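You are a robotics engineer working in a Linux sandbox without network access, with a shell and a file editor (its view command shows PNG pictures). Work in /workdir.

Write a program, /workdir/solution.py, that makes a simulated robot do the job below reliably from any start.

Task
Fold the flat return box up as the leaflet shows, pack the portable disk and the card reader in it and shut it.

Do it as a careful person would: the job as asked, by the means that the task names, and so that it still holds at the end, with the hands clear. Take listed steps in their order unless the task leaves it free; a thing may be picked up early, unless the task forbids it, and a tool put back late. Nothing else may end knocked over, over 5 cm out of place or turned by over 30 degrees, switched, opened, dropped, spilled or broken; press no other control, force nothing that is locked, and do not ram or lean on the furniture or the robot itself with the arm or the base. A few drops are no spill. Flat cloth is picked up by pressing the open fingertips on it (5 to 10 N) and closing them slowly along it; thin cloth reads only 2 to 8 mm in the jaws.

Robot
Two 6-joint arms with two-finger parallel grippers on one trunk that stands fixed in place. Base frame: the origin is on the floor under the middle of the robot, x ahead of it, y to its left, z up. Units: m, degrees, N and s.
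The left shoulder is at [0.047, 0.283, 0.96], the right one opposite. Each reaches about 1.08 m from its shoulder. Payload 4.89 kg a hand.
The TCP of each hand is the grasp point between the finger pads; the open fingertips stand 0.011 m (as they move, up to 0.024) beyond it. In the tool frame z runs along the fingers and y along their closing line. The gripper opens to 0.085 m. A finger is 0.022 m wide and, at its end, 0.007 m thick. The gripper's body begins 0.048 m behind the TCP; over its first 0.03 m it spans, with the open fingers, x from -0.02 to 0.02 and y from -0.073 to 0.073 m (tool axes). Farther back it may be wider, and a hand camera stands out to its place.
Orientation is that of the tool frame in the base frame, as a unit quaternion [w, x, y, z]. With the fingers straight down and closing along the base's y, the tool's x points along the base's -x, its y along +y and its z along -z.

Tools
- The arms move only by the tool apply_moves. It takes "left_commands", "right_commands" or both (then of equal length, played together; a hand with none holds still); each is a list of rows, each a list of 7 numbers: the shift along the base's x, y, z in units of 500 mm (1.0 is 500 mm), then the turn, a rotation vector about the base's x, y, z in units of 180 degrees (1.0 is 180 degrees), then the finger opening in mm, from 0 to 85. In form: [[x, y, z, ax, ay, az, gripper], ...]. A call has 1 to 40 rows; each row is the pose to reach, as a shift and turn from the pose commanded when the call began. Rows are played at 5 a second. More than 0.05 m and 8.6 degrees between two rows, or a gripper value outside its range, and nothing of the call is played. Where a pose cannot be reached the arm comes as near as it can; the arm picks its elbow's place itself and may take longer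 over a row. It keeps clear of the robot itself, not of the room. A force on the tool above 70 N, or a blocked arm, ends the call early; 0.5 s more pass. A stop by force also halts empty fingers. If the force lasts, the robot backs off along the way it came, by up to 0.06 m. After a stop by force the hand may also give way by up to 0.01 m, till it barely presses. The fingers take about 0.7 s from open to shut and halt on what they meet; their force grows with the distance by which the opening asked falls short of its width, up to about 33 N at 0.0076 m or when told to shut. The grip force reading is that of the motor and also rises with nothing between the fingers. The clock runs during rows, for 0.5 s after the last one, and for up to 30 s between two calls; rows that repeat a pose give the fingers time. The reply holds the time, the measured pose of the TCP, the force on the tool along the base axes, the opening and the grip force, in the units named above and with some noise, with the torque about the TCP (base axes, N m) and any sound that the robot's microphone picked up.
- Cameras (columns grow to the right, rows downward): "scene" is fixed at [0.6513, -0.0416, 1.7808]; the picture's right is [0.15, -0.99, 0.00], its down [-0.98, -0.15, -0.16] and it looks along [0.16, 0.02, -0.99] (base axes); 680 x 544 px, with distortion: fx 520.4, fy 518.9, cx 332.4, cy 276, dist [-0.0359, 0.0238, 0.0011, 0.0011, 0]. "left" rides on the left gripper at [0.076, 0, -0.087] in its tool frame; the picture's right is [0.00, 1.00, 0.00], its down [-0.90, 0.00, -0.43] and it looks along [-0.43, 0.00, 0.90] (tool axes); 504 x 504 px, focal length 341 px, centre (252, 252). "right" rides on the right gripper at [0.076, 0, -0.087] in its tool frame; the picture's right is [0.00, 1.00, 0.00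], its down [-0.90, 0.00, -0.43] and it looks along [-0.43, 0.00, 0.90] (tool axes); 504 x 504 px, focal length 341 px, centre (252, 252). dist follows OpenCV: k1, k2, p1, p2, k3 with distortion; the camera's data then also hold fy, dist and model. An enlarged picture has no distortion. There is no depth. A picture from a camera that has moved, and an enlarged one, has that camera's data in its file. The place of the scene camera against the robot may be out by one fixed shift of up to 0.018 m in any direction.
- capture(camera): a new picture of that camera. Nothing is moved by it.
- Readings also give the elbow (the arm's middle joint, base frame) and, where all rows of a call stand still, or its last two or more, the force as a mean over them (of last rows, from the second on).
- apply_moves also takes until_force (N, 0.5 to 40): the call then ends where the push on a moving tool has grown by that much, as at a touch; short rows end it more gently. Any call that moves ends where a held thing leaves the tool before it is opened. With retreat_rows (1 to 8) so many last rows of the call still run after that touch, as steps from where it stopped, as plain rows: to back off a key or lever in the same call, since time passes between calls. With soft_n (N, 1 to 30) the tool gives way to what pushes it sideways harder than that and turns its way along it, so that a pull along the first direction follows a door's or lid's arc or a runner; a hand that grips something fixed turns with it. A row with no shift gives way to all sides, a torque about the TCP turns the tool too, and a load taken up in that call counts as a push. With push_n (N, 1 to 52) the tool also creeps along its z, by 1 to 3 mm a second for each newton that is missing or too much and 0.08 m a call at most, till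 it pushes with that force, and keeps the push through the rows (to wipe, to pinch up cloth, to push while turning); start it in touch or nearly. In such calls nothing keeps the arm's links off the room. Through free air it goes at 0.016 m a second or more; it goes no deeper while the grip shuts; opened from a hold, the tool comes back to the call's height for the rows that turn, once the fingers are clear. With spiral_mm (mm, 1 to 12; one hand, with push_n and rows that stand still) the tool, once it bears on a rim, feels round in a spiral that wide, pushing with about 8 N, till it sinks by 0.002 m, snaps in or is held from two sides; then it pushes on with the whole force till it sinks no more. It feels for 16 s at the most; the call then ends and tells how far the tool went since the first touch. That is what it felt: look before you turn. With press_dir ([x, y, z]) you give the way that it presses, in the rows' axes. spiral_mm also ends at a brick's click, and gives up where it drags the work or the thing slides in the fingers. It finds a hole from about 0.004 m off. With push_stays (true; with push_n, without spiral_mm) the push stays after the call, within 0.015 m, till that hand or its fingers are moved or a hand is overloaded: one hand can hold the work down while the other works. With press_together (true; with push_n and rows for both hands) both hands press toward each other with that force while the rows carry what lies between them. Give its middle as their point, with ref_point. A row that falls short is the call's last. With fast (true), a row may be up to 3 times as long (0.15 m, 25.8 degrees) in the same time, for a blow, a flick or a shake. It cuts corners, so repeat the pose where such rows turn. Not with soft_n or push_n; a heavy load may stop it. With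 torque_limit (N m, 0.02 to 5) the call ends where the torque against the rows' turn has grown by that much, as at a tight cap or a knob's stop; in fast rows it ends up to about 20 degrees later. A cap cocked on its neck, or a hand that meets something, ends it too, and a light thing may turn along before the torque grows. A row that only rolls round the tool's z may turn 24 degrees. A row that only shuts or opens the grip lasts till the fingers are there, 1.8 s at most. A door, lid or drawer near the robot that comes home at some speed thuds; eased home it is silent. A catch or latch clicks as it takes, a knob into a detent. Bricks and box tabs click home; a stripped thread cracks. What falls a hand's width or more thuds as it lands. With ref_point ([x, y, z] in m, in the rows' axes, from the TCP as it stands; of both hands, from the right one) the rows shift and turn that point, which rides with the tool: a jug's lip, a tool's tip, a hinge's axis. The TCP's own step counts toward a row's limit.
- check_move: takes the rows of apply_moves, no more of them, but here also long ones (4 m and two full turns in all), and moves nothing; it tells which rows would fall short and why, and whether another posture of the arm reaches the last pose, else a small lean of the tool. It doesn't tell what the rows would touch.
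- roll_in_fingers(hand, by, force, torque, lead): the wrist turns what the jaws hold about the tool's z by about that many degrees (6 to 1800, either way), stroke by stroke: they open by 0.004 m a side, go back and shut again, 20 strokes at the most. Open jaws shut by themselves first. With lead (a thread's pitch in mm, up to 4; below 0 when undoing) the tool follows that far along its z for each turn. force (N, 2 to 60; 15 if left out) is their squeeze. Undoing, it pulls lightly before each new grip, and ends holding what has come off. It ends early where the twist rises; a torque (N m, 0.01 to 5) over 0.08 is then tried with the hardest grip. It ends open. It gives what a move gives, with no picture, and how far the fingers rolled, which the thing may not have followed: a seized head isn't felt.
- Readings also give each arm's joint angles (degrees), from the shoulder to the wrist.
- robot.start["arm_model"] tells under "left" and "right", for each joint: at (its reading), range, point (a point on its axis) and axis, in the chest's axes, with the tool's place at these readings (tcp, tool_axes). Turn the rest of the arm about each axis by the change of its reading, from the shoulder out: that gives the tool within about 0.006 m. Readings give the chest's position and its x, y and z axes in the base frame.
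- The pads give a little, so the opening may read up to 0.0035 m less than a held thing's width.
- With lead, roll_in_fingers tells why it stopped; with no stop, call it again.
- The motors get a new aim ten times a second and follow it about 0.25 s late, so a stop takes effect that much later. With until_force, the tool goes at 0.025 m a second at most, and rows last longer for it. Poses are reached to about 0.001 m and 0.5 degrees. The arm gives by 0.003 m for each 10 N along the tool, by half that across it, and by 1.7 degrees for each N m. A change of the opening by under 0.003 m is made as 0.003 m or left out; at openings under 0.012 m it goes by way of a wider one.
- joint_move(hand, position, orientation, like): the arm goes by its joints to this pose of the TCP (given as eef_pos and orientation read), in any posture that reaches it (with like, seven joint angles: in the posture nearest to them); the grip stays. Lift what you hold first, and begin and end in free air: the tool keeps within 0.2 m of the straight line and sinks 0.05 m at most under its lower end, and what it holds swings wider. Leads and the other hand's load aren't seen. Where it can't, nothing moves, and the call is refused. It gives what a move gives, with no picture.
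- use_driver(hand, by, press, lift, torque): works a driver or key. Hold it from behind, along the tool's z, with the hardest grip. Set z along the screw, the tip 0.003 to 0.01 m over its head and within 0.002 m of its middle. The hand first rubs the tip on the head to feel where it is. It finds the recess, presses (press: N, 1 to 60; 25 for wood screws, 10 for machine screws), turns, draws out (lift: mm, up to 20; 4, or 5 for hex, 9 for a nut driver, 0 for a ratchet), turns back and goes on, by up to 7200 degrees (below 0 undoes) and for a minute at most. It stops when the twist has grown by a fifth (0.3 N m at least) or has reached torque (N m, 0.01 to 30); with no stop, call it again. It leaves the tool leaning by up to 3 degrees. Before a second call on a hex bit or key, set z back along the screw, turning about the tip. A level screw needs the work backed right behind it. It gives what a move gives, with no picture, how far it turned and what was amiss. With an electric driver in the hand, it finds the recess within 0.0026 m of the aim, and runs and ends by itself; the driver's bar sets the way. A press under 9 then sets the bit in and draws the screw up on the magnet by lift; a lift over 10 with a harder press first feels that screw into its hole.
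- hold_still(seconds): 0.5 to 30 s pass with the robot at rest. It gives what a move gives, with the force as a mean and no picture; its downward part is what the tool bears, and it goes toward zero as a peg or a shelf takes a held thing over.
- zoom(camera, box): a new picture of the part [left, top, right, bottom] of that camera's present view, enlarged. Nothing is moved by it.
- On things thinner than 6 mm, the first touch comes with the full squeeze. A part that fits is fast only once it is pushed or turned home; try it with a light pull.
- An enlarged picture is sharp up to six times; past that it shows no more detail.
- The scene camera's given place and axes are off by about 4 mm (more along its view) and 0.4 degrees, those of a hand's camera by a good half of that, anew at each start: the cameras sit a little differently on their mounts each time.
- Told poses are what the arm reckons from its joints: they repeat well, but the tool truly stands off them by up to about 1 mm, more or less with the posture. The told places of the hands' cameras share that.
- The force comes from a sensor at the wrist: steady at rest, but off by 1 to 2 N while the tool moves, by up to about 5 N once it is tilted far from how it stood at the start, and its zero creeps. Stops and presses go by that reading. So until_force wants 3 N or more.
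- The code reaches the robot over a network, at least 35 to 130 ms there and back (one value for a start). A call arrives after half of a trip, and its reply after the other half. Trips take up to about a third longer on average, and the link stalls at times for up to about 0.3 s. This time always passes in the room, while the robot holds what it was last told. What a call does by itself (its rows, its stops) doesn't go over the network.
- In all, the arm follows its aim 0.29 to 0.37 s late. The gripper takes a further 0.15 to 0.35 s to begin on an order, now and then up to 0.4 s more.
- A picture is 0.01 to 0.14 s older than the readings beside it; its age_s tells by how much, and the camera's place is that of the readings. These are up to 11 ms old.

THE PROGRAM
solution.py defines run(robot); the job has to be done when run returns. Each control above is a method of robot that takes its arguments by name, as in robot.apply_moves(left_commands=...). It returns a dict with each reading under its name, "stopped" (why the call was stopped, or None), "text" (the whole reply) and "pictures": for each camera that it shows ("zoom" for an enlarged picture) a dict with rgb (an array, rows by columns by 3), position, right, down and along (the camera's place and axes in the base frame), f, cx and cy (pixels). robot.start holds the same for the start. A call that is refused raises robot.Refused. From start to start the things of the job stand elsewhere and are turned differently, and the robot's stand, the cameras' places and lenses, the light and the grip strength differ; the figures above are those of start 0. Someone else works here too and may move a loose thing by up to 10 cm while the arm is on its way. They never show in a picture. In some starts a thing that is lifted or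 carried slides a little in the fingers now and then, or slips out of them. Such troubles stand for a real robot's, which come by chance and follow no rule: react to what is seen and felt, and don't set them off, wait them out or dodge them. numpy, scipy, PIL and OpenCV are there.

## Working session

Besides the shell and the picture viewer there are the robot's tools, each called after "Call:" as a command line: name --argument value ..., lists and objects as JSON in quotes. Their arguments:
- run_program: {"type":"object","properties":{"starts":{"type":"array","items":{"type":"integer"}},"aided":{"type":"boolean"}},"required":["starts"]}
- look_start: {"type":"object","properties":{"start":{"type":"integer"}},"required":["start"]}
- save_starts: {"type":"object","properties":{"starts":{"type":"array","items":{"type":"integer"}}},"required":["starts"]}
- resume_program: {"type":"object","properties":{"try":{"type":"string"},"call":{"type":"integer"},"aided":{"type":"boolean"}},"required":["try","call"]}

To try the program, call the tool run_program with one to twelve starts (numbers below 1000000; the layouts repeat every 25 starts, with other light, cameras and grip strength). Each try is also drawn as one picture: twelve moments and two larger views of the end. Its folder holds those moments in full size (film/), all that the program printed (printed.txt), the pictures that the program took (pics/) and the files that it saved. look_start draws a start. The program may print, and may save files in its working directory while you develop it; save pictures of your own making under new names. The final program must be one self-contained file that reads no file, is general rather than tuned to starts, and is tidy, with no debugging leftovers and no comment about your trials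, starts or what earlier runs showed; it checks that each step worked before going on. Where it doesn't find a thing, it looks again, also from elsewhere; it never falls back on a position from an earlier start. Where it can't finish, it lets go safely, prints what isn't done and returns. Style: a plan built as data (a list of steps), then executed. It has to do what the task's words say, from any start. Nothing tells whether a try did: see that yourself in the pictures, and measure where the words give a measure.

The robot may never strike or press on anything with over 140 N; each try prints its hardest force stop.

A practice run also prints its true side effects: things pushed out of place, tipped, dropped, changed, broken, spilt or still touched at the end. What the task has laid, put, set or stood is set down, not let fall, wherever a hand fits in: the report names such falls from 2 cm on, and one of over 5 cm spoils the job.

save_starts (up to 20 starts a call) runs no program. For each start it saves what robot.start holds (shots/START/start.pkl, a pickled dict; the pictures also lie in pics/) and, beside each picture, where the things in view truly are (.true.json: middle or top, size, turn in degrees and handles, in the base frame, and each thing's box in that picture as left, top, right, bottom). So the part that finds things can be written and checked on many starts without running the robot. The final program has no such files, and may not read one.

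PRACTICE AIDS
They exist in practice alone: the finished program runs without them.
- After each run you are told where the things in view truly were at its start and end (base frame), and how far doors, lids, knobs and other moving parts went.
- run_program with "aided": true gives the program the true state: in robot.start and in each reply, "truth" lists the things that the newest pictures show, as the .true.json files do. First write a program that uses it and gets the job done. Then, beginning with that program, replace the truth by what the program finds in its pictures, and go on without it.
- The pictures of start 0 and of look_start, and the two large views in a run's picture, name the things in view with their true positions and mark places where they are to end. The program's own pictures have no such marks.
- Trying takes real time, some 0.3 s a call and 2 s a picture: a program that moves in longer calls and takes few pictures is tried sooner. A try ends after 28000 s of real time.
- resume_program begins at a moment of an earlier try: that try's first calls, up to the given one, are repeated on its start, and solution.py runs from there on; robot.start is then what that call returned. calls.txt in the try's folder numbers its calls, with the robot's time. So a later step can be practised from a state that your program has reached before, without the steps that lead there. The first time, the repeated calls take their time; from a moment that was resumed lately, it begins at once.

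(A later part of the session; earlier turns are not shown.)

Call:
run_program --starts '[2000,2001,2003,2004,2006,2007,2008,2012,2014,2016,2017,2018]'

```text
start 2000: the program ran to its end; ended at 698 s after 279 calls; force stops 0; side effects: none; picture: runs/062_start2000/film.png
truly, at the start (base frame, m): flat return box middle [0.817, 0.13, 0.741], turned -15.0 degrees; portable disk middle [0.735, -0.142, 0.748], turned -48.0 degrees; flat return box inside top [0.817, 0.131, 0.743], turned -15.0 degrees; card reader middle [0.958, -0.103, 0.748], turned 65.0 degrees; flat return box left lid wing middle [0.765, 0.355, 0.741], turned to 0.0 degrees (shut 90.0, open 0.0); flat return box left back ear middle [0.728, 0.259, 0.741], turned to 0.0 degrees (shut 90.0, open 0.0); flat return box lid middle [0.868, 0.324, 0.741], turned to 0.0 degrees (shut 90.0, open 0.0); flat return box lid flap middle [0.891, 0.415, 0.741], turned to 0.0 degrees (shut 90.0, open 0.0); flat return box back wall middle [0.843, 0.229, 0.741], turned to -0.0 degrees (shut 90.0, open 0.0); flat return box left side middle [0.702, 0.16, 0.741], turned to -0.0 degrees (shut 90.0, open 0.0); flat return box left front ear middle [0.676, 0.06, 0.741], turned to -0.0 degrees (shut 90.0, open 0.0); flat return box inner wall middle [0.775, -0.028, 0.741], turned to -0.0 degrees (shut 90.0, open 0.0); flat return box wall top middle [0.783, 0.001, 0.741], turned to -0.0 degrees (shut 90.0, open 0.0); flat return box right lid wing middle [0.972, 0.3, 0.741], turned to 0.0 degrees (shut 90.0, open 0.0)
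truly, at the end (base frame, m): flat return box middle [0.768, 0.123, 0.741], turned 0.0 degrees; portable disk middle [0.816, 0.125, 0.751], turned -88.0 degrees; flat return box inside top [0.768, 0.124, 0.743], turned 0.0 degrees; card reader middle [0.744, 0.126, 0.751], turned 90.0 degrees; flat return box left back ear middle [0.706, 0.196, 0.768], turned to 89.5 degrees (shut 90.0, open 0.0); flat return box left front ear middle [0.705, 0.05, 0.768], turned to 89.6 degrees (shut 90.0, open 0.0); flat return box wall top middle [0.768, 0.049, 0.795], turned to 87.2 degrees (shut 90.0, open 0.0); flat return box back wall middle [0.769, 0.2, 0.768], turned to 88.9 degrees (shut 90.0, open 0.0); flat return box front wall middle [0.768, 0.046, 0.768], turned to 89.5 degrees (shut 90.0, open 0.0); flat return box inner wall middle [0.768, 0.053, 0.769], turned to 92.0 degrees (shut 90.0, open 0.0); flat return box lid flap middle [0.768, 0.057, 0.771], turned to 88.4 degrees (shut 90.0, open 0.0)
truly, parts that move: flat return box left lid wing turns from 90 (shut) to 0 (open) degrees: 0 at the start, 0 to 167 on the way, 88 at the end; flat return box left back ear turns from 90 (shut) to 0 (open) degrees: 0 at the start, -78.9 to 90.1 on the way, 89.5 at the end; flat return box lid turns from 90 (shut) to 0 (open) degrees: 0 at the start, -0.2 to 91.6 on the way, 91.6 at the end; flat return box lid flap turns from 90 (shut) to 0 (open) degrees: 0 at the start, 0 to 128.2 on the way, 88.4 at the end; flat return box back wall turns from 90 (shut) to 0 (open) degrees: -0 at the start, -0.8 to 90.5 on the way, 88.9 at the end; flat return box left side turns from 90 (shut) to 0 (open) degrees: -0 at the start, -0 to 161.7 on the way, 89.8 at the end; flat return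 box left front ear turns from 90 (shut) to 0 (open) degrees: -0 at the start, -78.9 to 90.3 on the way, 89.6 at the end; flat return box inner wall turns from 90 (shut) to 0 (open) degrees: -0 at the start, -0.1 to 125.4 on the way, 92 at the end
Done.

start 2001: the program ran to its end; ended at 717 s after 272 calls; force stops 0; side effects: none; picture: runs/062_start2001/film.png
truly, at the start (base frame, m): flat return box middle [0.786, 0.054, 0.741], turned -22.0 degrees; portable disk middle [0.771, -0.181, 0.748], turned -24.0 degrees; flat return box inside top [0.787, 0.055, 0.743], turned -22.0 degrees; card reader middle [0.995, -0.183, 0.748], turned -131.0 degrees; flat return box left back ear middle [0.715, 0.193, 0.741], turned to 0.0 degrees (shut 90.0, open 0.0); flat return box left side middle [0.677, 0.098, 0.741], turned to -0.0 degrees (shut 90.0, open 0.0); flat return box left lid wing middle [0.763, 0.283, 0.741], turned to 0.0 degrees (shut 90.0, open 0.0); flat return box left front ear middle [0.638, 0.003, 0.741], turned to -0.0 degrees (shut 90.0, open 0.0); flat return box back wall middle [0.825, 0.149, 0.741], turned to -0.0 degrees (shut 90.0, open 0.0); flat return box lid middle [0.862, 0.24, 0.741], turned to 0.0 degrees (shut 90.0, open 0.0); flat return box front wall middle [0.748, -0.042, 0.741], turned to -0.0 degrees (shut 90.0, open 0.0); flat return box wall top middle [0.736, -0.07, 0.741], turned to -0.0 degrees (shut 90.0, open 0.0); flat return box inner wall middle [0.725, -0.097, 0.741], turned to -0.0 degrees (shut 90.0, open 0.0); flat return box right back ear middle [0.934, 0.104, 0.741], turned to 0.0 degrees (shut 90.0, open 0.0); flat return box right side middle [0.896, 0.009, 0.741], turned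 to -0.0 degrees (shut 90.0, open 0.0); flat return box lid flap middle [0.896, 0.327, 0.741], turned to 0.0 degrees (shut 90.0, open 0.0)
truly, at the end (base frame, m): flat return box middle [0.767, 0.124, 0.741], turned 0.0 degrees; portable disk middle [0.813, 0.126, 0.751], turned -84.0 degrees; flat return box inside top [0.767, 0.125, 0.743], turned 0.0 degrees; card reader middle [0.742, 0.127, 0.751], turned -90.0 degrees; flat return box left back ear middle [0.705, 0.197, 0.768], turned to 89.8 degrees (shut 90.0, open 0.0); flat return box left front ear middle [0.705, 0.05, 0.768], turned to 89.6 degrees (shut 90.0, open 0.0); flat return box wall top middle [0.767, 0.05, 0.795], turned to 87.3 degrees (shut 90.0, open 0.0); flat return box back wall middle [0.767, 0.2, 0.768], turned to 90.3 degrees (shut 90.0, open 0.0); flat return box front wall middle [0.767, 0.047, 0.768], turned to 89.5 degrees (shut 90.0, open 0.0); flat return box inner wall middle [0.767, 0.054, 0.769], turned to 91.9 degrees (shut 90.0, open 0.0); flat return box lid flap middle [0.767, 0.057, 0.772], turned to 90.5 degrees (shut 90.0, open 0.0)
truly, parts that move: flat return box left back ear turns from 90 (shut) to 0 (open) degrees: 0 at the start, -78.8 to 90.1 on the way, 89.8 at the end; flat return box left side turns from 90 (shut) to 0 (open) degrees: -0 at the start, -0 to 161.6 on the way, 89.6 at the end; flat return box left lid wing turns from 90 (shut) to 0 (open) degrees: 0 at the start, 0 to 165.5 on the way, 88 at the end; flat return box left front ear turns from 90 (shut) to 0 (open) degrees: -0 at the start, -78.9 to 90.1 on the way, 89.6 at the end; flat return box back wall turns from 90 (shut) to 0 (open) degrees: -0 at the start, -1.1 to 90.5 on the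 way, 90.3 at the end; flat return box lid turns from 90 (shut) to 0 (open) degrees: 0 at the start, -0.2 to 89.8 on the way, 89.8 at the end; flat return box front wall turns from 90 (shut) to 0 (open) degrees: -0 at the start, -0 to 90.6 on the way, 89.5 at the end; flat return box wall top turns from 90 (shut) to 0 (open) degrees: -0 at the start, -0 to 89 on the way, 87.3 at the end
Done.

start 2003: the program ran to its end; ended at 720 s after 273 calls; force stops 0; side effects: none; picture: runs/062_start2003/film.png
truly, at the start (base frame, m): flat return box middle [0.776, 0.14, 0.741], turned -5.0 degrees; portable disk middle [0.687, -0.129, 0.748], turned -137.0 degrees; flat return box inside top [0.776, 0.141, 0.743], turned -5.0 degrees; card reader middle [0.783, -0.176, 0.748], turned -90.0 degrees; flat return box left side middle [0.659, 0.15, 0.741], turned to 0.0 degrees (shut 90.0, open 0.0); flat return box left back ear middle [0.668, 0.252, 0.741], turned to 0.0 degrees (shut 90.0, open 0.0); flat return box back wall middle [0.785, 0.242, 0.741], turned to -0.0 degrees (shut 90.0, open 0.0); flat return box left front ear middle [0.65, 0.048, 0.741], turned to -0.0 degrees (shut 90.0, open 0.0); flat return box left lid wing middle [0.688, 0.353, 0.741], turned to 0.0 degrees (shut 90.0, open 0.0); flat return box front wall middle [0.767, 0.037, 0.741], turned to -0.0 degrees (shut 90.0, open 0.0); flat return box lid middle [0.794, 0.34, 0.741], turned to 0.0 degrees (shut 90.0, open 0.0); flat return box wall top middle [0.764, 0.007, 0.741], turned to -0.0 degrees (shut 90.0, open 0.0); flat return box inner wall middle [0.762, -0.022, 0.741], turned to -0.0 degrees (shut 90.0, open 0.0); flat return box right side middle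 [0.894, 0.129, 0.741], turned to 0.0 degrees (shut 90.0, open 0.0); flat return box right back ear middle [0.903, 0.231, 0.741], turned to 0.0 degrees (shut 90.0, open 0.0); flat return box lid flap middle [0.802, 0.433, 0.741], turned to 0.0 degrees (shut 90.0, open 0.0)
truly, at the end (base frame, m): flat return box middle [0.744, 0.125, 0.741], turned 0.0 degrees; portable disk middle [0.792, 0.129, 0.751], turned 96.0 degrees; flat return box inside top [0.744, 0.126, 0.743], turned 0.0 degrees; card reader middle [0.72, 0.127, 0.751], turned -90.0 degrees; laser pickup middle [0.678, 0.75, 0.745], turned -80.0 degrees; flat return box left back ear middle [0.682, 0.198, 0.768], turned to 89.7 degrees (shut 90.0, open 0.0); flat return box left front ear middle [0.681, 0.052, 0.768], turned to 89.6 degrees (shut 90.0, open 0.0); spindle platter middle [0.778, 0.73, 0.745], turned -90.0 degrees; flat return box wall top middle [0.744, 0.051, 0.795], turned to 87.4 degrees (shut 90.0, open 0.0); flat return box back wall middle [0.744, 0.201, 0.768], turned to 90.2 degrees (shut 90.0, open 0.0); flat return box front wall middle [0.744, 0.048, 0.768], turned to 89.5 degrees (shut 90.0, open 0.0); flat return box inner wall middle [0.744, 0.055, 0.769], turned to 91.8 degrees (shut 90.0, open 0.0); flat return box lid flap middle [0.744, 0.058, 0.773], turned to 90.6 degrees (shut 90.0, open 0.0); flat return box left lid wing middle [0.656, 0.126, 0.775], turned to 88.0 degrees (shut 90.0, open 0.0); flat return box left side middle [0.652, 0.125, 0.768], turned to 89.7 degrees (shut 90.0, open 0.0)
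truly, parts that move: flat return box left side turns from 90 (shut) to 0 (open) degrees: 0 at the start, 0 to 161.8 on the way, 89.7 at the end; flat return box left back ear turns from 90 (shut) to 0 (open) degrees: 0 at the start, -78.8 to 90.1 on the way, 89.7 at the end; flat return box back wall turns from 90 (shut) to 0 (open) degrees: -0 at the start, -1.1 to 90.5 on the way, 90.2 at the end; flat return box left front ear turns from 90 (shut) to 0 (open) degrees: -0 at the start, -78.8 to 90.1 on the way, 89.6 at the end; flat return box left lid wing turns from 90 (shut) to 0 (open) degrees: 0 at the start, 0 to 165 on the way, 88 at the end; flat return box front wall turns from 90 (shut) to 0 (open) degrees: -0 at the start, -0 to 90.5 on the way, 89.5 at the end; flat return box lid turns from 90 (shut) to 0 (open) degrees: 0 at the start, -0.2 to 89.6 on the way, 89.6 at the end; flat return box wall top turns from 90 (shut) to 0 (open) degrees: -0 at the start, -0 to 89.3 on the way, 87.4 at the end
Done.

start 2004: the program ran to its end; ended at 723 s after 275 calls; force stops 0; side effects: none; picture: runs/062_start2004/film.png
truly, at the start (base frame, m): flat return box middle [0.823, 0.153, 0.741], turned 41.0 degrees; portable disk middle [0.842, -0.132, 0.748], turned -28.0 degrees; flat return box inside top [0.822, 0.154, 0.743], turned 41.0 degrees; card reader middle [1.021, -0.198, 0.748], turned -165.0 degrees; flat return box left lid wing middle [0.608, 0.237, 0.741], turned to 0.0 degrees (shut 90.0, open 0.0); flat return box lid flap middle [0.63, 0.375, 0.741], turned to 0.0 degrees (shut 90.0, open 0.0); flat return box lid middle [0.691, 0.305, 0.741], turned to -0.0 degrees (shut 90.0, open 0.0); flat return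 box left back ear middle [0.667, 0.153, 0.741], turned to 0.0 degrees (shut 90.0, open 0.0); flat return box back wall middle [0.755, 0.231, 0.741], turned to -0.0 degrees (shut 90.0, open 0.0); flat return box right lid wing middle [0.77, 0.377, 0.741], turned to 0.0 degrees (shut 90.0, open 0.0); flat return box left side middle [0.734, 0.075, 0.741], turned to 0.0 degrees (shut 90.0, open 0.0); flat return box right back ear middle [0.845, 0.307, 0.741], turned to 0.0 degrees (shut 90.0, open 0.0); flat return box right side middle [0.912, 0.23, 0.741], turned to -0.0 degrees (shut 90.0, open 0.0)
truly, at the end (base frame, m): flat return box middle [0.769, 0.125, 0.741], turned 0.0 degrees; portable disk middle [0.817, 0.13, 0.751], turned -83.0 degrees; flat return box inside top [0.769, 0.127, 0.743], turned 0.0 degrees; card reader middle [0.745, 0.127, 0.751], turned -89.0 degrees; laser pickup middle [0.728, 0.75, 0.745], turned -80.0 degrees; flat return box left back ear middle [0.707, 0.198, 0.768], turned to 89.8 degrees (shut 90.0, open 0.0); flat return box left front ear middle [0.707, 0.051, 0.768], turned to 89.6 degrees (shut 90.0, open 0.0); flat return box wall top middle [0.769, 0.052, 0.795], turned to 86.8 degrees (shut 90.0, open 0.0); flat return box back wall middle [0.769, 0.202, 0.768], turned to 90.2 degrees (shut 90.0, open 0.0); spindle platter middle [0.828, 0.73, 0.745], turned -90.0 degrees; flat return box front wall middle [0.769, 0.048, 0.768], turned to 89.5 degrees (shut 90.0, open 0.0); flat return box inner wall middle [0.769, 0.055, 0.769], turned to 92.4 degrees (shut 90.0, open 0.0); flat return box lid flap middle [0.769, 0.059, 0.773], turned to 90.7 degrees (shut 90.0, open 0.0)
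truly, parts that move: flat return box left lid wing turns from 90 (shut) to 0 (open) degrees: 0 at the start, 0 to 165 on the way, 88 at the end; flat return box lid flap turns from 90 (shut) to 0 (open) degrees: 0 at the start, 0 to 130.5 on the way, 90.7 at the end; flat return box lid turns from 90 (shut) to 0 (open) degrees: -0 at the start, -0.2 to 89.5 on the way, 89.5 at the end; flat return box left back ear turns from 90 (shut) to 0 (open) degrees: 0 at the start, -78.3 to 90.1 on the way, 89.8 at the end; flat return box back wall turns from 90 (shut) to 0 (open) degrees: -0 at the start, -1.1 to 90.5 on the way, 90.2 at the end; flat return box right lid wing turns from 90 (shut) to 0 (open) degrees: 0 at the start, 0 to 166.8 on the way, 87.9 at the end; flat return box left side turns from 90 (shut) to 0 (open) degrees: 0 at the start, 0 to 161.2 on the way, 89.5 at the end; flat return box right back ear turns from 90 (shut) to 0 (open) degrees: 0 at the start, -78.4 to 90.1 on the way, 89.8 at the end
Done.

start 2006: the program ran to its end; ended at 700 s after 273 calls; force stops 0; side effects: none; picture: runs/062_start2006/film.png
truly, at the start (base frame, m): flat return box middle [0.74, 0.161, 0.741], turned 12.0 degrees; portable disk middle [0.684, -0.104, 0.748], turned -57.0 degrees; flat return box inside top [0.74, 0.163, 0.743], turned 12.0 degrees; card reader middle [0.814, -0.102, 0.748], turned -121.0 degrees; flat return box left lid wing middle [0.591, 0.337, 0.741], turned to 0.0 degrees (shut 90.0, open 0.0); flat return box left back ear middle [0.603, 0.236, 0.741], turned to 0.0 degrees (shut 90.0, open 0.0); flat return box lid middle [0.697, 0.357, 0.741], turned to -0.0 degrees (shut 90.0, open 0.0); flat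 return box lid flap middle [0.676, 0.449, 0.741], turned to 0.0 degrees (shut 90.0, open 0.0); flat return box back wall middle [0.718, 0.262, 0.741], turned to -0.0 degrees (shut 90.0, open 0.0); flat return box left side middle [0.625, 0.135, 0.741], turned to 0.0 degrees (shut 90.0, open 0.0); flat return box left front ear middle [0.647, 0.035, 0.741], turned to -0.0 degrees (shut 90.0, open 0.0); flat return box right lid wing middle [0.801, 0.384, 0.741], turned to 0.0 degrees (shut 90.0, open 0.0); flat return box inner wall middle [0.775, 0.002, 0.741], turned to -0.0 degrees (shut 90.0, open 0.0); flat return box wall top middle [0.769, 0.031, 0.741], turned to -0.0 degrees (shut 90.0, open 0.0); flat return box right back ear middle [0.833, 0.287, 0.741], turned to 0.0 degrees (shut 90.0, open 0.0); flat return box front wall middle [0.763, 0.06, 0.741], turned to -0.0 degrees (shut 90.0, open 0.0)
truly, at the end (base frame, m): flat return box middle [0.741, 0.122, 0.741], turned 0.0 degrees; portable disk middle [0.788, 0.128, 0.751], turned -85.0 degrees; flat return box inside top [0.741, 0.124, 0.743], turned 0.0 degrees; card reader middle [0.716, 0.124, 0.751], turned 90.0 degrees; laser pickup middle [0.678, 0.75, 0.745], turned -80.0 degrees; flat return box left back ear middle [0.679, 0.196, 0.768], turned to 89.6 degrees (shut 90.0, open 0.0); flat return box left front ear middle [0.678, 0.049, 0.768], turned to 89.6 degrees (shut 90.0, open 0.0); spindle platter middle [0.778, 0.73, 0.745], turned -90.0 degrees; flat return box wall top middle [0.74, 0.049, 0.795], turned to 87.3 degrees (shut 90.0, open 0.0); flat return box back wall middle [0.741, 0.199, 0.768], turned to 89.0 degrees (shut 90.0, open 0.0); flat return box front wall middle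 [0.74, 0.045, 0.768], turned to 89.5 degrees (shut 90.0, open 0.0); flat return box inner wall middle [0.74, 0.052, 0.769], turned to 91.9 degrees (shut 90.0, open 0.0); flat return box lid flap middle [0.74, 0.056, 0.773], turned to 89.0 degrees (shut 90.0, open 0.0); flat return box left lid wing middle [0.653, 0.125, 0.774], turned to 88.0 degrees (shut 90.0, open 0.0); flat return box left side middle [0.649, 0.123, 0.768], turned to 89.5 degrees (shut 90.0, open 0.0)
truly, parts that move: flat return box left lid wing turns from 90 (shut) to 0 (open) degrees: 0 at the start, 0 to 166.6 on the way, 88 at the end; flat return box left back ear turns from 90 (shut) to 0 (open) degrees: 0 at the start, -78.9 to 90.1 on the way, 89.6 at the end; flat return box lid turns from 90 (shut) to 0 (open) degrees: -0 at the start, -0.2 to 90.9 on the way, 90.9 at the end; flat return box lid flap turns from 90 (shut) to 0 (open) degrees: 0 at the start, 0 to 128.7 on the way, 89 at the end; flat return box back wall turns from 90 (shut) to 0 (open) degrees: -0 at the start, -0.9 to 90.5 on the way, 89 at the end; flat return box left side turns from 90 (shut) to 0 (open) degrees: 0 at the start, 0 to 161.9 on the way, 89.5 at the end; flat return box left front ear turns from 90 (shut) to 0 (open) degrees: -0 at the start, -78.8 to 90.1 on the way, 89.6 at the end; flat return box right lid wing turns from 90 (shut) to 0 (open) degrees: 0 at the start, 0 to 167.2 on the way, 87.9 at the end
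Done.

start 2007: the program ran to its end; ended at 760 s after 293 calls; force stops 0; side effects: none; picture: runs/062_start2007/film.png
truly, at the start (base frame, m): flat return box middle [0.826, 0.149, 0.741], turned -15.0 degrees; portable disk middle [0.833, -0.212, 0.748], turned 141.0 degrees; flat return box inside top [0.827, 0.151, 0.743], turned -15.0 degrees; card reader middle [0.96, -0.09, 0.748], turned 83.0 degrees; flat return box left back ear middle [0.738, 0.278, 0.741], turned to 0.0 degrees (shut 90.0, open 0.0); flat return box left side middle [0.712, 0.179, 0.741], turned to -0.0 degrees (shut 90.0, open 0.0); flat return box left lid wing middle [0.774, 0.374, 0.741], turned to 0.0 degrees (shut 90.0, open 0.0); flat return box left front ear middle [0.686, 0.08, 0.741], turned to -0.0 degrees (shut 90.0, open 0.0); flat return box back wall middle [0.852, 0.249, 0.741], turned to -0.0 degrees (shut 90.0, open 0.0); flat return box lid middle [0.877, 0.344, 0.741], turned to 0.0 degrees (shut 90.0, open 0.0); flat return box front wall middle [0.8, 0.049, 0.741], turned to -0.0 degrees (shut 90.0, open 0.0); flat return box lid flap middle [0.901, 0.434, 0.741], turned to 0.0 degrees (shut 90.0, open 0.0); flat return box wall top middle [0.792, 0.02, 0.741], turned to -0.0 degrees (shut 90.0, open 0.0); flat return box inner wall middle [0.785, -0.008, 0.741], turned to -0.0 degrees (shut 90.0, open 0.0); flat return box right back ear middle [0.966, 0.218, 0.741], turned to 0.0 degrees (shut 90.0, open 0.0)
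truly, at the end (base frame, m): flat return box middle [0.769, 0.123, 0.741], turned 0.0 degrees; portable disk middle [0.815, 0.126, 0.751], turned 94.0 degrees; flat return box inside top [0.769, 0.125, 0.743], turned 0.0 degrees; card reader middle [0.744, 0.125, 0.751], turned 90.0 degrees; flat return box left back ear middle [0.706, 0.197, 0.768], turned to 89.5 degrees (shut 90.0, open 0.0); flat return box left front ear middle [0.706, 0.05, 0.768], turned to 89.6 degrees (shut 90.0, open 0.0); flat return box wall top middle [0.769, 0.05, 0.794], turned to 90.5 degrees (shut 90.0, open 0.0); flat return box back wall middle [0.769, 0.201, 0.768], turned to 87.5 degrees (shut 90.0, open 0.0); flat return box front wall middle [0.769, 0.046, 0.768], turned to 89.5 degrees (shut 90.0, open 0.0); flat return box inner wall middle [0.769, 0.053, 0.768], turned to 88.7 degrees (shut 90.0, open 0.0); flat return box lid flap middle [0.769, 0.058, 0.774], turned to 87.9 degrees (shut 90.0, open 0.0); flat return box left lid wing middle [0.681, 0.127, 0.775], turned to 88.6 degrees (shut 90.0, open 0.0)
truly, parts that move: flat return box left back ear turns from 90 (shut) to 0 (open) degrees: 0 at the start, -78.8 to 90.1 on the way, 89.5 at the end; flat return box left side turns from 90 (shut) to 0 (open) degrees: -0 at the start, -0 to 161.9 on the way, 89.5 at the end; flat return box left lid wing turns from 90 (shut) to 0 (open) degrees: 0 at the start, 0 to 168.5 on the way, 88.6 at the end; flat return box left front ear turns from 90 (shut) to 0 (open) degrees: -0 at the start, -78.8 to 90.1 on the way, 89.6 at the end; flat return box back wall turns from 90 (shut) to 0 (open) degrees: -0 at the start, -0.8 to 90.5 on the way, 87.5 at the end; flat return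 box lid turns from 90 (shut) to 0 (open) degrees: 0 at the start, -0.2 to 91.7 on the way, 91.7 at the end; flat return box front wall turns from 90 (shut) to 0 (open) degrees: -0 at the start, -0 to 90.6 on the way, 89.5 at the end; flat return box lid flap turns from 90 (shut) to 0 (open) degrees: 0 at the start, 0 to 128.4 on the way, 87.9 at the end
Done.

start 2008: the program ran to its end; ended at 799 s after 303 calls; force stops 0; side effects: none; picture: runs/062_start2008/film.png
truly, at the start (base frame, m): flat return box middle [0.81, 0.241, 0.741], turned -148.0 degrees; portable disk middle [0.782, -0.096, 0.748], turned -90.0 degrees; flat return box inside top [0.811, 0.24, 0.743], turned -148.0 degrees; card reader middle [0.915, -0.113, 0.748], turned -31.0 degrees; flat return box right front ear middle [0.656, 0.265, 0.741], turned to -0.0 degrees (shut 90.0, open 0.0); flat return box inner wall middle [0.724, 0.379, 0.741], turned to -0.0 degrees (shut 90.0, open 0.0); flat return box wall top middle [0.74, 0.354, 0.741], turned to -0.0 degrees (shut 90.0, open 0.0); flat return box front wall middle [0.755, 0.329, 0.741], turned to -0.0 degrees (shut 90.0, open 0.0); flat return box right side middle [0.71, 0.178, 0.741], turned to -0.0 degrees (shut 90.0, open 0.0); flat return box left front ear middle [0.856, 0.391, 0.741], turned to -0.0 degrees (shut 90.0, open 0.0)
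truly, at the end (base frame, m): flat return box middle [0.768, 0.123, 0.741], turned 0.0 degrees; portable disk middle [0.817, 0.125, 0.751], turned -84.0 degrees; flat return box inside top [0.768, 0.125, 0.743], turned 0.0 degrees; card reader middle [0.746, 0.123, 0.751], turned 90.0 degrees; flat return box left back ear middle [0.706, 0.196, 0.768], turned to 89.7 degrees (shut 90.0, open 0.0); flat return box left front ear middle [0.706, 0.05, 0.768], turned to 89.6 degrees (shut 90.0, open 0.0); flat return box wall top middle [0.768, 0.049, 0.795], turned to 86.1 degrees (shut 90.0, open 0.0); flat return box back wall middle [0.768, 0.199, 0.768], turned to 90.1 degrees (shut 90.0, open 0.0); flat return box front wall middle [0.768, 0.046, 0.768], turned to 89.5 degrees (shut 90.0, open 0.0); flat return box lid flap middle [0.768, 0.056, 0.774], turned to 91.0 degrees (shut 90.0, open 0.0); flat return box inner wall middle [0.768, 0.053, 0.769], turned to 93.1 degrees (shut 90.0, open 0.0)
truly, parts that move: flat return box right front ear turns from 90 (shut) to 0 (open) degrees: -0 at the start, -76.7 to 90.7 on the way, 89.6 at the end; flat return box inner wall turns from 90 (shut) to 0 (open) degrees: -0 at the start, -0.2 to 125.7 on the way, 93.1 at the end; flat return box wall top turns from 90 (shut) to 0 (open) degrees: -0 at the start, -0 to 87.8 on the way, 86.1 at the end; flat return box front wall turns from 90 (shut) to 0 (open) degrees: -0 at the start, -0 to 90.5 on the way, 89.5 at the end; flat return box right side turns from 90 (shut) to 0 (open) degrees: -0 at the start, -0 to 160.7 on the way, 89.2 at the end; flat return box left front ear turns from 90 (shut) to 0 (open) degrees: -0 at the start, -78.8 to 90 on the way, 89.6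 at the end; flat return box back wall turns from 90 (shut) to 0 (open) degrees: -0 at the start, -1.5 to 90.5 on the way, 90.1 at the end; flat return box left back ear turns from 90 (shut) to 0 (open) degrees: 0 at the start, -78.8 to 90.1 on the way, 89.7 at the end
Could not fold up the near side: the right side fell back.
Done.

start 2012: the program ran to its end; ended at 733 s after 286 calls; force stops 0; side effects: none; picture: runs/062_start2012/film.png
truly, at the start (base frame, m): flat return box middle [0.824, 0.169, 0.741], turned 7.0 degrees; portable disk middle [0.7, -0.188, 0.748], turned 78.0 degrees; flat return box inside top [0.824, 0.171, 0.743], turned 7.0 degrees; card reader middle [0.891, -0.192, 0.748], turned 177.0 degrees; flat return box left back ear middle [0.695, 0.256, 0.741], turned to 0.0 degrees (shut 90.0, open 0.0); flat return box left side middle [0.707, 0.154, 0.741], turned to -0.0 degrees (shut 90.0, open 0.0); flat return box left lid wing middle [0.693, 0.358, 0.741], turned to 0.0 degrees (shut 90.0, open 0.0); flat return box left front ear middle [0.72, 0.052, 0.741], turned to -0.0 degrees (shut 90.0, open 0.0); flat return box back wall middle [0.812, 0.271, 0.741], turned to -0.0 degrees (shut 90.0, open 0.0); flat return box lid middle [0.799, 0.369, 0.741], turned to 0.0 degrees (shut 90.0, open 0.0); flat return box front wall middle [0.837, 0.066, 0.741], turned to -0.0 degrees (shut 90.0, open 0.0); flat return box wall top middle [0.841, 0.037, 0.741], turned to -0.0 degrees (shut 90.0, open 0.0); flat return box lid flap middle [0.788, 0.461, 0.741], turned to 0.0 degrees (shut 90.0, open 0.0); flat return box inner wall middle [0.845, 0.008, 0.741], turned to -0.0 degrees (shut 90.0, open 0.0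)
truly, at the end (base frame, m): flat return box middle [0.744, 0.125, 0.741], turned 0.0 degrees; portable disk middle [0.793, 0.129, 0.751], turned -84.0 degrees; flat return box inside top [0.744, 0.126, 0.743], turned 0.0 degrees; card reader middle [0.722, 0.125, 0.751], turned -90.0 degrees; flat return box left back ear middle [0.681, 0.198, 0.768], turned to 89.4 degrees (shut 90.0, open 0.0); flat return box left front ear middle [0.682, 0.051, 0.768], turned to 89.6 degrees (shut 90.0, open 0.0); laser pickup middle [0.678, 0.8, 0.745], turned -80.0 degrees; flat return box wall top middle [0.744, 0.051, 0.795], turned to 85.6 degrees (shut 90.0, open 0.0); flat return box back wall middle [0.743, 0.203, 0.768], turned to 87.4 degrees (shut 90.0, open 0.0); flat return box front wall middle [0.744, 0.048, 0.768], turned to 89.5 degrees (shut 90.0, open 0.0); flat return box lid flap middle [0.744, 0.06, 0.779], turned to 89.4 degrees (shut 90.0, open 0.0); flat return box inner wall middle [0.744, 0.055, 0.769], turned to 93.6 degrees (shut 90.0, open 0.0); spindle platter middle [0.778, 0.78, 0.745], turned -90.0 degrees; flat return box left lid wing middle [0.656, 0.128, 0.778], turned to 88.0 degrees (shut 90.0, open 0.0); flat return box left side middle [0.652, 0.124, 0.768], turned to 89.6 degrees (shut 90.0, open 0.0); flat return box right back ear middle [0.806, 0.199, 0.768], turned to 89.4 degrees (shut 90.0, open 0.0)
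truly, parts that move: flat return box left back ear turns from 90 (shut) to 0 (open) degrees: 0 at the start, -78.8 to 90.1 on the way, 89.4 at the end; flat return box left side turns from 90 (shut) to 0 (open) degrees: -0 at the start, -0 to 161.5 on the way, 89.6 at the end; flat return box left lid wing turns from 90 (shut) to 0 (open) degrees: 0 at the start, 0 to 166.4 on the way, 88 at the end; flat return box left front ear turns from 90 (shut) to 0 (open) degrees: -0 at the start, -78.8 to 90.5 on the way, 89.6 at the end; flat return box back wall turns from 90 (shut) to 0 (open) degrees: -0 at the start, -0.9 to 90.5 on the way, 87.4 at the end; flat return box lid turns from 90 (shut) to 0 (open) degrees: 0 at the start, -0.2 to 89.9 on the way, 89.9 at the end; flat return box front wall turns from 90 (shut) to 0 (open) degrees: -0 at the start, -0 to 90.5 on the way, 89.5 at the end; flat return box wall top turns from 90 (shut) to 0 (open) degrees: -0 at the start, -0 to 87.3 on the way, 85.6 at the end
Could not pack the portable disk: stopped in row 12 (right hand): the held thing left the tool; the commanded pose is now the measured one.
Done.

start 2014: the program ran to its end; ended at 750 s after 285 calls; force stops 0; side effects: none; picture: runs/062_start2014/film.png
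truly, at the start (base frame, m): flat return box middle [0.762, 0.154, 0.741], turned -165.0 degrees; portable disk middle [0.688, -0.199, 0.748], turned -72.0 degrees; flat return box inside top [0.762, 0.152, 0.743], turned -165.0 degrees; card reader middle [0.89, -0.234, 0.748], turned 159.0 degrees; flat return box right front ear middle [0.621, 0.221, 0.741], turned to -0.0 degrees (shut 90.0, open 0.0); flat return box right side middle [0.648, 0.122, 0.741], turned to 0.0 degrees (shut 90.0, open 0.0); flat return box right back ear middle [0.675, 0.024, 0.741], turned to 0.0 degrees (shut 90.0, open 0.0); flat return box front wall middle [0.734, 0.253, 0.741], turned to -0.0 degrees (shut 90.0, open 0.0); flat return box right lid wing middle [0.713, -0.072, 0.741], turned to 0.0 degrees (shut 90.0, open 0.0); flat return box wall top middle [0.726, 0.282, 0.741], turned to -0.0 degrees (shut 90.0, open 0.0); flat return box inner wall middle [0.719, 0.311, 0.741], turned to -0.0 degrees (shut 90.0, open 0.0); flat return box lid flap middle [0.84, -0.13, 0.741], turned to 0.0 degrees (shut 90.0, open 0.0); flat return box back wall middle [0.789, 0.054, 0.741], turned to -0.0 degrees (shut 90.0, open 0.0)
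truly, at the end (base frame, m): flat return box middle [0.741, 0.125, 0.741], turned 0.0 degrees; portable disk middle [0.789, 0.13, 0.751], turned -83.0 degrees; flat return box inside top [0.741, 0.126, 0.743], turned 0.0 degrees; card reader middle [0.718, 0.125, 0.751], turned -90.0 degrees; laser pickup middle [0.678, 0.7, 0.745], turned -80.0 degrees; spindle platter middle [0.778, 0.68, 0.745], turned -90.0 degrees; flat return box left back ear middle [0.679, 0.198, 0.768], turned to 89.7 degrees (shut 90.0, open 0.0); flat return box left front ear middle [0.679, 0.051, 0.768], turned to 89.6 degrees (shut 90.0, open 0.0); flat return box wall top middle [0.741, 0.051, 0.795], turned to 86.7 degrees (shut 90.0, open 0.0); flat return box back wall middle [0.741, 0.201, 0.768], turned to 90.2 degrees (shut 90.0, open 0.0); flat return box front wall middle [0.741, 0.048, 0.768], turned to 89.5 degrees (shut 90.0, open 0.0); flat return box inner wall middle [0.741, 0.055, 0.769], turned to 92.5 degrees (shut 90.0, open 0.0); flat return box lid flap middle [0.741, 0.058, 0.772], turned to 90.2 degrees (shut 90.0, open 0.0); flat return box left lid wing middle [0.654, 0.126, 0.774], turned to 88.0 degrees (shut 90.0, open 0.0); flat return box left side middle [0.65, 0.125, 0.768], turned to 89.3 degrees (shut 90.0, open 0.0); flat return box right back ear middle [0.804, 0.198, 0.768], turned to 89.7 degrees (shut 90.0, open 0.0)
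truly, parts that move: flat return box right front ear turns from 90 (shut) to 0 (open) degrees: -0 at the start, -78.8 to 90.6 on the way, 89.6 at the end; flat return box right side turns from 90 (shut) to 0 (open) degrees: 0 at the start, 0 to 161.6 on the way, 89.2 at the end; flat return box right back ear turns from 90 (shut) to 0 (open) degrees: 0 at the start, -78.8 to 90.1 on the way, 89.7 at the end; flat return box front wall turns from 90 (shut) to 0 (open) degrees: -0 at the start, -0 to 90.5 on the way, 89.5 at the end; flat return box right lid wing turns from 90 (shut) to 0 (open) degrees: 0 at the start, 0 to 167.1 on the way, 87.9 at the end; flat return box wall top turns from 90 (shut) to 0 (open) degrees: -0 at the start, -0 to 88.4 on the way, 86.7 at the end; flat return box inner wall turns from 90 (shut) to 0 (open) degrees: -0 at the start, -0.3 to 126.6 on the way, 92.5 at the end; flat return box lid flap turns from 90 (shut) to 0 (open) degrees: 0 at the start, 0 to 130.9 on the way, 90.2 at the end
Done.

start 2016: the program ran to its end; ended at 726 s after 284 calls; force stops 0; side effects: none; picture: runs/062_start2016/film.png
truly, at the start (base frame, m): flat return box middle [0.812, 0.09, 0.741], turned 1.0 degrees; portable disk middle [0.843, -0.249, 0.748], turned -138.0 degrees; flat return box inside top [0.812, 0.091, 0.743], turned 1.0 degrees; card reader middle [1.024, -0.328, 0.748], turned -61.0 degrees; flat return box left back ear middle [0.692, 0.191, 0.741], turned to 0.0 degrees (shut 90.0, open 0.0); flat return box left lid wing middle [0.702, 0.293, 0.741], turned to 0.0 degrees (shut 90.0, open 0.0); flat return box left side middle [0.693, 0.088, 0.741], turned to 0.0 degrees (shut 90.0,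 open 0.0); flat return box back wall middle [0.81, 0.193, 0.741], turned to -0.0 degrees (shut 90.0, open 0.0); flat return box left front ear middle [0.695, -0.014, 0.741], turned to -0.0 degrees (shut 90.0, open 0.0); flat return box lid middle [0.809, 0.291, 0.741], turned to 0.0 degrees (shut 90.0, open 0.0); flat return box lid flap middle [0.808, 0.384, 0.741], turned to 0.0 degrees (shut 90.0, open 0.0); flat return box front wall middle [0.813, -0.014, 0.741], turned to -0.0 degrees (shut 90.0, open 0.0); flat return box wall top middle [0.813, -0.043, 0.741], turned to -0.0 degrees (shut 90.0, open 0.0); flat return box right back ear middle [0.928, 0.194, 0.741], turned to 0.0 degrees (shut 90.0, open 0.0); flat return box right lid wing middle [0.916, 0.296, 0.741], turned to 0.0 degrees (shut 90.0, open 0.0)
truly, at the end (base frame, m): flat return box middle [0.769, 0.124, 0.741], turned 0.0 degrees; portable disk middle [0.817, 0.127, 0.751], turned 96.0 degrees; flat return box inside top [0.769, 0.126, 0.743], turned 0.0 degrees; card reader middle [0.745, 0.126, 0.751], turned 90.0 degrees; spindle platter middle [0.828, 0.63, 0.745], turned -90.0 degrees; flat return box left back ear middle [0.706, 0.198, 0.768], turned to 89.6 degrees (shut 90.0, open 0.0); flat return box left front ear middle [0.707, 0.051, 0.768], turned to 89.6 degrees (shut 90.0, open 0.0); flat return box wall top middle [0.77, 0.051, 0.795], turned to 86.5 degrees (shut 90.0, open 0.0); flat return box back wall middle [0.769, 0.201, 0.768], turned to 89.7 degrees (shut 90.0, open 0.0); flat return box front wall middle [0.77, 0.048, 0.768], turned to 89.5 degrees (shut 90.0, open 0.0); flat return box inner wall middle [0.77, 0.055, 0.769], turned to 92.7 degrees (shut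 90.0, open 0.0); flat return box lid flap middle [0.77, 0.058, 0.773], turned to 89.8 degrees (shut 90.0, open 0.0)
truly, parts that move: flat return box left back ear turns from 90 (shut) to 0 (open) degrees: 0 at the start, -78.8 to 90.1 on the way, 89.6 at the end; flat return box left lid wing turns from 90 (shut) to 0 (open) degrees: 0 at the start, 0 to 166.4 on the way, 87.9 at the end; flat return box left side turns from 90 (shut) to 0 (open) degrees: 0 at the start, 0 to 161.7 on the way, 89.2 at the end; flat return box back wall turns from 90 (shut) to 0 (open) degrees: -0 at the start, -1.1 to 90.5 on the way, 89.7 at the end; flat return box left front ear turns from 90 (shut) to 0 (open) degrees: -0 at the start, -78.8 to 90.4 on the way, 89.6 at the end; flat return box lid turns from 90 (shut) to 0 (open) degrees: 0 at the start, -0.2 to 90.3 on the way, 90.3 at the end; flat return box lid flap turns from 90 (shut) to 0 (open) degrees: 0 at the start, 0 to 128.8 on the way, 89.8 at the end; flat return box front wall turns from 90 (shut) to 0 (open) degrees: -0 at the start, -0 to 90.6 on the way, 89.5 at the end
Done.

start 2017: the program ran to its end; ended at 738 s after 277 calls; force stops 0; side effects: none; picture: runs/062_start2017/film.png
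truly, at the start (base frame, m): flat return box middle [0.792, 0.181, 0.741], turned 36.0 degrees; portable disk middle [0.799, -0.16, 0.748], turned -38.0 degrees; flat return box inside top [0.791, 0.182, 0.743], turned 36.0 degrees; card reader middle [0.961, -0.164, 0.748], turned 97.0 degrees; flat return box back wall middle [0.731, 0.264, 0.741], turned to -0.0 degrees (shut 90.0, open 0.0); flat return box lid middle [0.673, 0.343, 0.741], turned to -0.0 degrees (shut 90.0, open 0.0); flat return box left back ear middle [0.636, 0.194, 0.741], turned to 0.0 degrees (shut 90.0, open 0.0); flat return box left lid wing middle [0.585, 0.282, 0.741], turned to 0.0 degrees (shut 90.0, open 0.0); flat return box right back ear middle [0.827, 0.333, 0.741], turned to 0.0 degrees (shut 90.0, open 0.0); flat return box left side middle [0.697, 0.111, 0.741], turned to 0.0 degrees (shut 90.0, open 0.0); flat return box right lid wing middle [0.758, 0.409, 0.741], turned to 0.0 degrees (shut 90.0, open 0.0); flat return box lid flap middle [0.618, 0.419, 0.741], turned to 0.0 degrees (shut 90.0, open 0.0); flat return box right side middle [0.887, 0.25, 0.741], turned to -0.0 degrees (shut 90.0, open 0.0); flat return box front wall middle [0.853, 0.097, 0.741], turned to -0.0 degrees (shut 90.0, open 0.0); flat return box left front ear middle [0.757, 0.028, 0.741], turned to -0.0 degrees (shut 90.0, open 0.0); flat return box wall top middle [0.871, 0.073, 0.741], turned to -0.0 degrees (shut 90.0, open 0.0)
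truly, at the end (base frame, m): flat return box middle [0.769, 0.123, 0.741], turned 0.0 degrees; portable disk middle [0.816, 0.127, 0.751], turned -84.0 degrees; flat return box inside top [0.769, 0.124, 0.743], turned 0.0 degrees; card reader middle [0.744, 0.125, 0.751], turned 90.0 degrees; laser pickup middle [0.728, 0.75, 0.745], turned -80.0 degrees; flat return box left back ear middle [0.706, 0.196, 0.768], turned to 89.6 degrees (shut 90.0, open 0.0); flat return box left front ear middle [0.706, 0.049, 0.768], turned to 89.6 degrees (shut 90.0, open 0.0); flat return box wall top middle [0.768, 0.049, 0.795], turned to 87.8 degrees (shut 90.0, open 0.0); flat return box back wall middle [0.769, 0.199, 0.768], turned to 89.7 degrees (shut 90.0, open 0.0); spindle platter middle [0.828, 0.73, 0.745], turned -90.0 degrees; flat return box front wall middle [0.768, 0.046, 0.768], turned to 89.5 degrees (shut 90.0, open 0.0); flat return box inner wall middle [0.768, 0.053, 0.769], turned to 91.4 degrees (shut 90.0, open 0.0); flat return box lid flap middle [0.768, 0.056, 0.772], turned to 89.8 degrees (shut 90.0, open 0.0)
truly, parts that move: flat return box back wall turns from 90 (shut) to 0 (open) degrees: -0 at the start, -0.8 to 90.5 on the way, 89.7 at the end; flat return box lid turns from 90 (shut) to 0 (open) degrees: -0 at the start, -0.2 to 90.3 on the way, 90.3 at the end; flat return box left back ear turns from 90 (shut) to 0 (open) degrees: 0 at the start, -78.8 to 90.1 on the way, 89.6 at the end; flat return box left lid wing turns from 90 (shut) to 0 (open) degrees: 0 at the start, 0 to 166.5 on the way, 88 at the end; flat return box right back ear turns from 90 (shut) to 0 (open) degrees: 0 at the start, -77.8 to 90.1 on the way, 89.6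 at the end; flat return box left side turns from 90 (shut) to 0 (open) degrees: 0 at the start, 0 to 161.5 on the way, 89.4 at the end; flat return box right lid wing turns from 90 (shut) to 0 (open) degrees: 0 at the start, 0 to 166.6 on the way, 87.9 at the end; flat return box lid flap turns from 90 (shut) to 0 (open) degrees: 0 at the start, 0 to 127.8 on the way, 89.8 at the end
Done.

start 2018: the program ran to its end; ended at 730 s after 281 calls; force stops 0; side effects: none; picture: runs/062_start2018/film.png
truly, at the start (base frame, m): flat return box middle [0.763, 0.172, 0.741], turned -25.0 degrees; portable disk middle [1.008, -0.06, 0.748], turned -59.0 degrees; flat return box inside top [0.764, 0.174, 0.743], turned -25.0 degrees; card reader middle [0.785, -0.098, 0.748], turned -70.0 degrees; flat return box left front ear middle [0.613, 0.13, 0.741], turned to -0.0 degrees (shut 90.0, open 0.0); flat return box left side middle [0.657, 0.223, 0.741], turned to -0.0 degrees (shut 90.0, open 0.0); flat return box left back ear middle [0.701, 0.315, 0.741], turned to 0.0 degrees (shut 90.0, open 0.0); flat return box inner wall middle [0.694, 0.025, 0.741], turned to -0.0 degrees (shut 90.0, open 0.0); flat return box wall top middle [0.707, 0.052, 0.741], turned to -0.0 degrees (shut 90.0, open 0.0); flat return box front wall middle [0.719, 0.079, 0.741], turned to -0.0 degrees (shut 90.0, open 0.0); flat return box right front ear middle [0.826, 0.029, 0.741], turned to -0.0 degrees (shut 90.0, open 0.0); flat return box back wall middle [0.808, 0.266, 0.741], turned to -0.0 degrees (shut 90.0, open 0.0); flat return box left lid wing middle [0.754, 0.403, 0.741], turned to 0.0 degrees (shut 90.0, open 0.0)
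truly, at the end (base frame, m): flat return box middle [0.744, 0.124, 0.741], turned 0.0 degrees; portable disk middle [0.79, 0.13, 0.751], turned 96.0 degrees; flat return box inside top [0.744, 0.126, 0.743], turned 0.0 degrees; card reader middle [0.719, 0.126, 0.751], turned -91.0 degrees; laser pickup middle [0.678, 0.75, 0.745], turned -80.0 degrees; flat return box left back ear middle [0.681, 0.198, 0.768], turned to 89.6 degrees (shut 90.0, open 0.0); flat return box left front ear middle [0.681, 0.051, 0.768], turned to 89.6 degrees (shut 90.0, open 0.0); spindle platter middle [0.778, 0.73, 0.745], turned -90.0 degrees; flat return box wall top middle [0.743, 0.051, 0.795], turned to 87.4 degrees (shut 90.0, open 0.0); flat return box back wall middle [0.744, 0.201, 0.768], turned to 90.0 degrees (shut 90.0, open 0.0); flat return box front wall middle [0.743, 0.048, 0.768], turned to 89.5 degrees (shut 90.0, open 0.0); flat return box inner wall middle [0.743, 0.055, 0.769], turned to 91.8 degrees (shut 90.0, open 0.0); flat return box lid flap middle [0.743, 0.058, 0.772], turned to 90.0 degrees (shut 90.0, open 0.0); flat return box left lid wing middle [0.656, 0.126, 0.774], turned to 88.0 degrees (shut 90.0, open 0.0); flat return box left side middle [0.652, 0.125, 0.768], turned to 89.5 degrees (shut 90.0, open 0.0)
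truly, parts that move: flat return box left front ear turns from 90 (shut) to 0 (open) degrees: -0 at the start, -78.9 to 90.1 on the way, 89.6 at the end; flat return box left side turns from 90 (shut) to 0 (open) degrees: -0 at the start, -0 to 161.8 on the way, 89.5 at the end; flat return box left back ear turns from 90 (shut) to 0 (open) degrees: 0 at the start, -78.8 to 90.1 on the way, 89.6 at the end; flat return box inner wall turns from 90 (shut) to 0 (open) degrees: -0 at the start, -0.4 to 125.2 on the way, 91.8 at the end; flat return box wall top turns from 90 (shut) to 0 (open) degrees: -0 at the start, -0 to 89 on the way, 87.4 at the end; flat return box front wall turns from 90 (shut) to 0 (open) degrees: -0 at the start, -0 to 90.5 on the way, 89.5 at the end; flat return box right front ear turns from 90 (shut) to 0 (open) degrees: -0 at the start, -77.9 to 90.8 on the way, 89.6 at the end; flat return box back wall turns from 90 (shut) to 0 (open) degrees: -0 at the start, -1.1 to 90.5 on the way, 90 at the end
Done.
```

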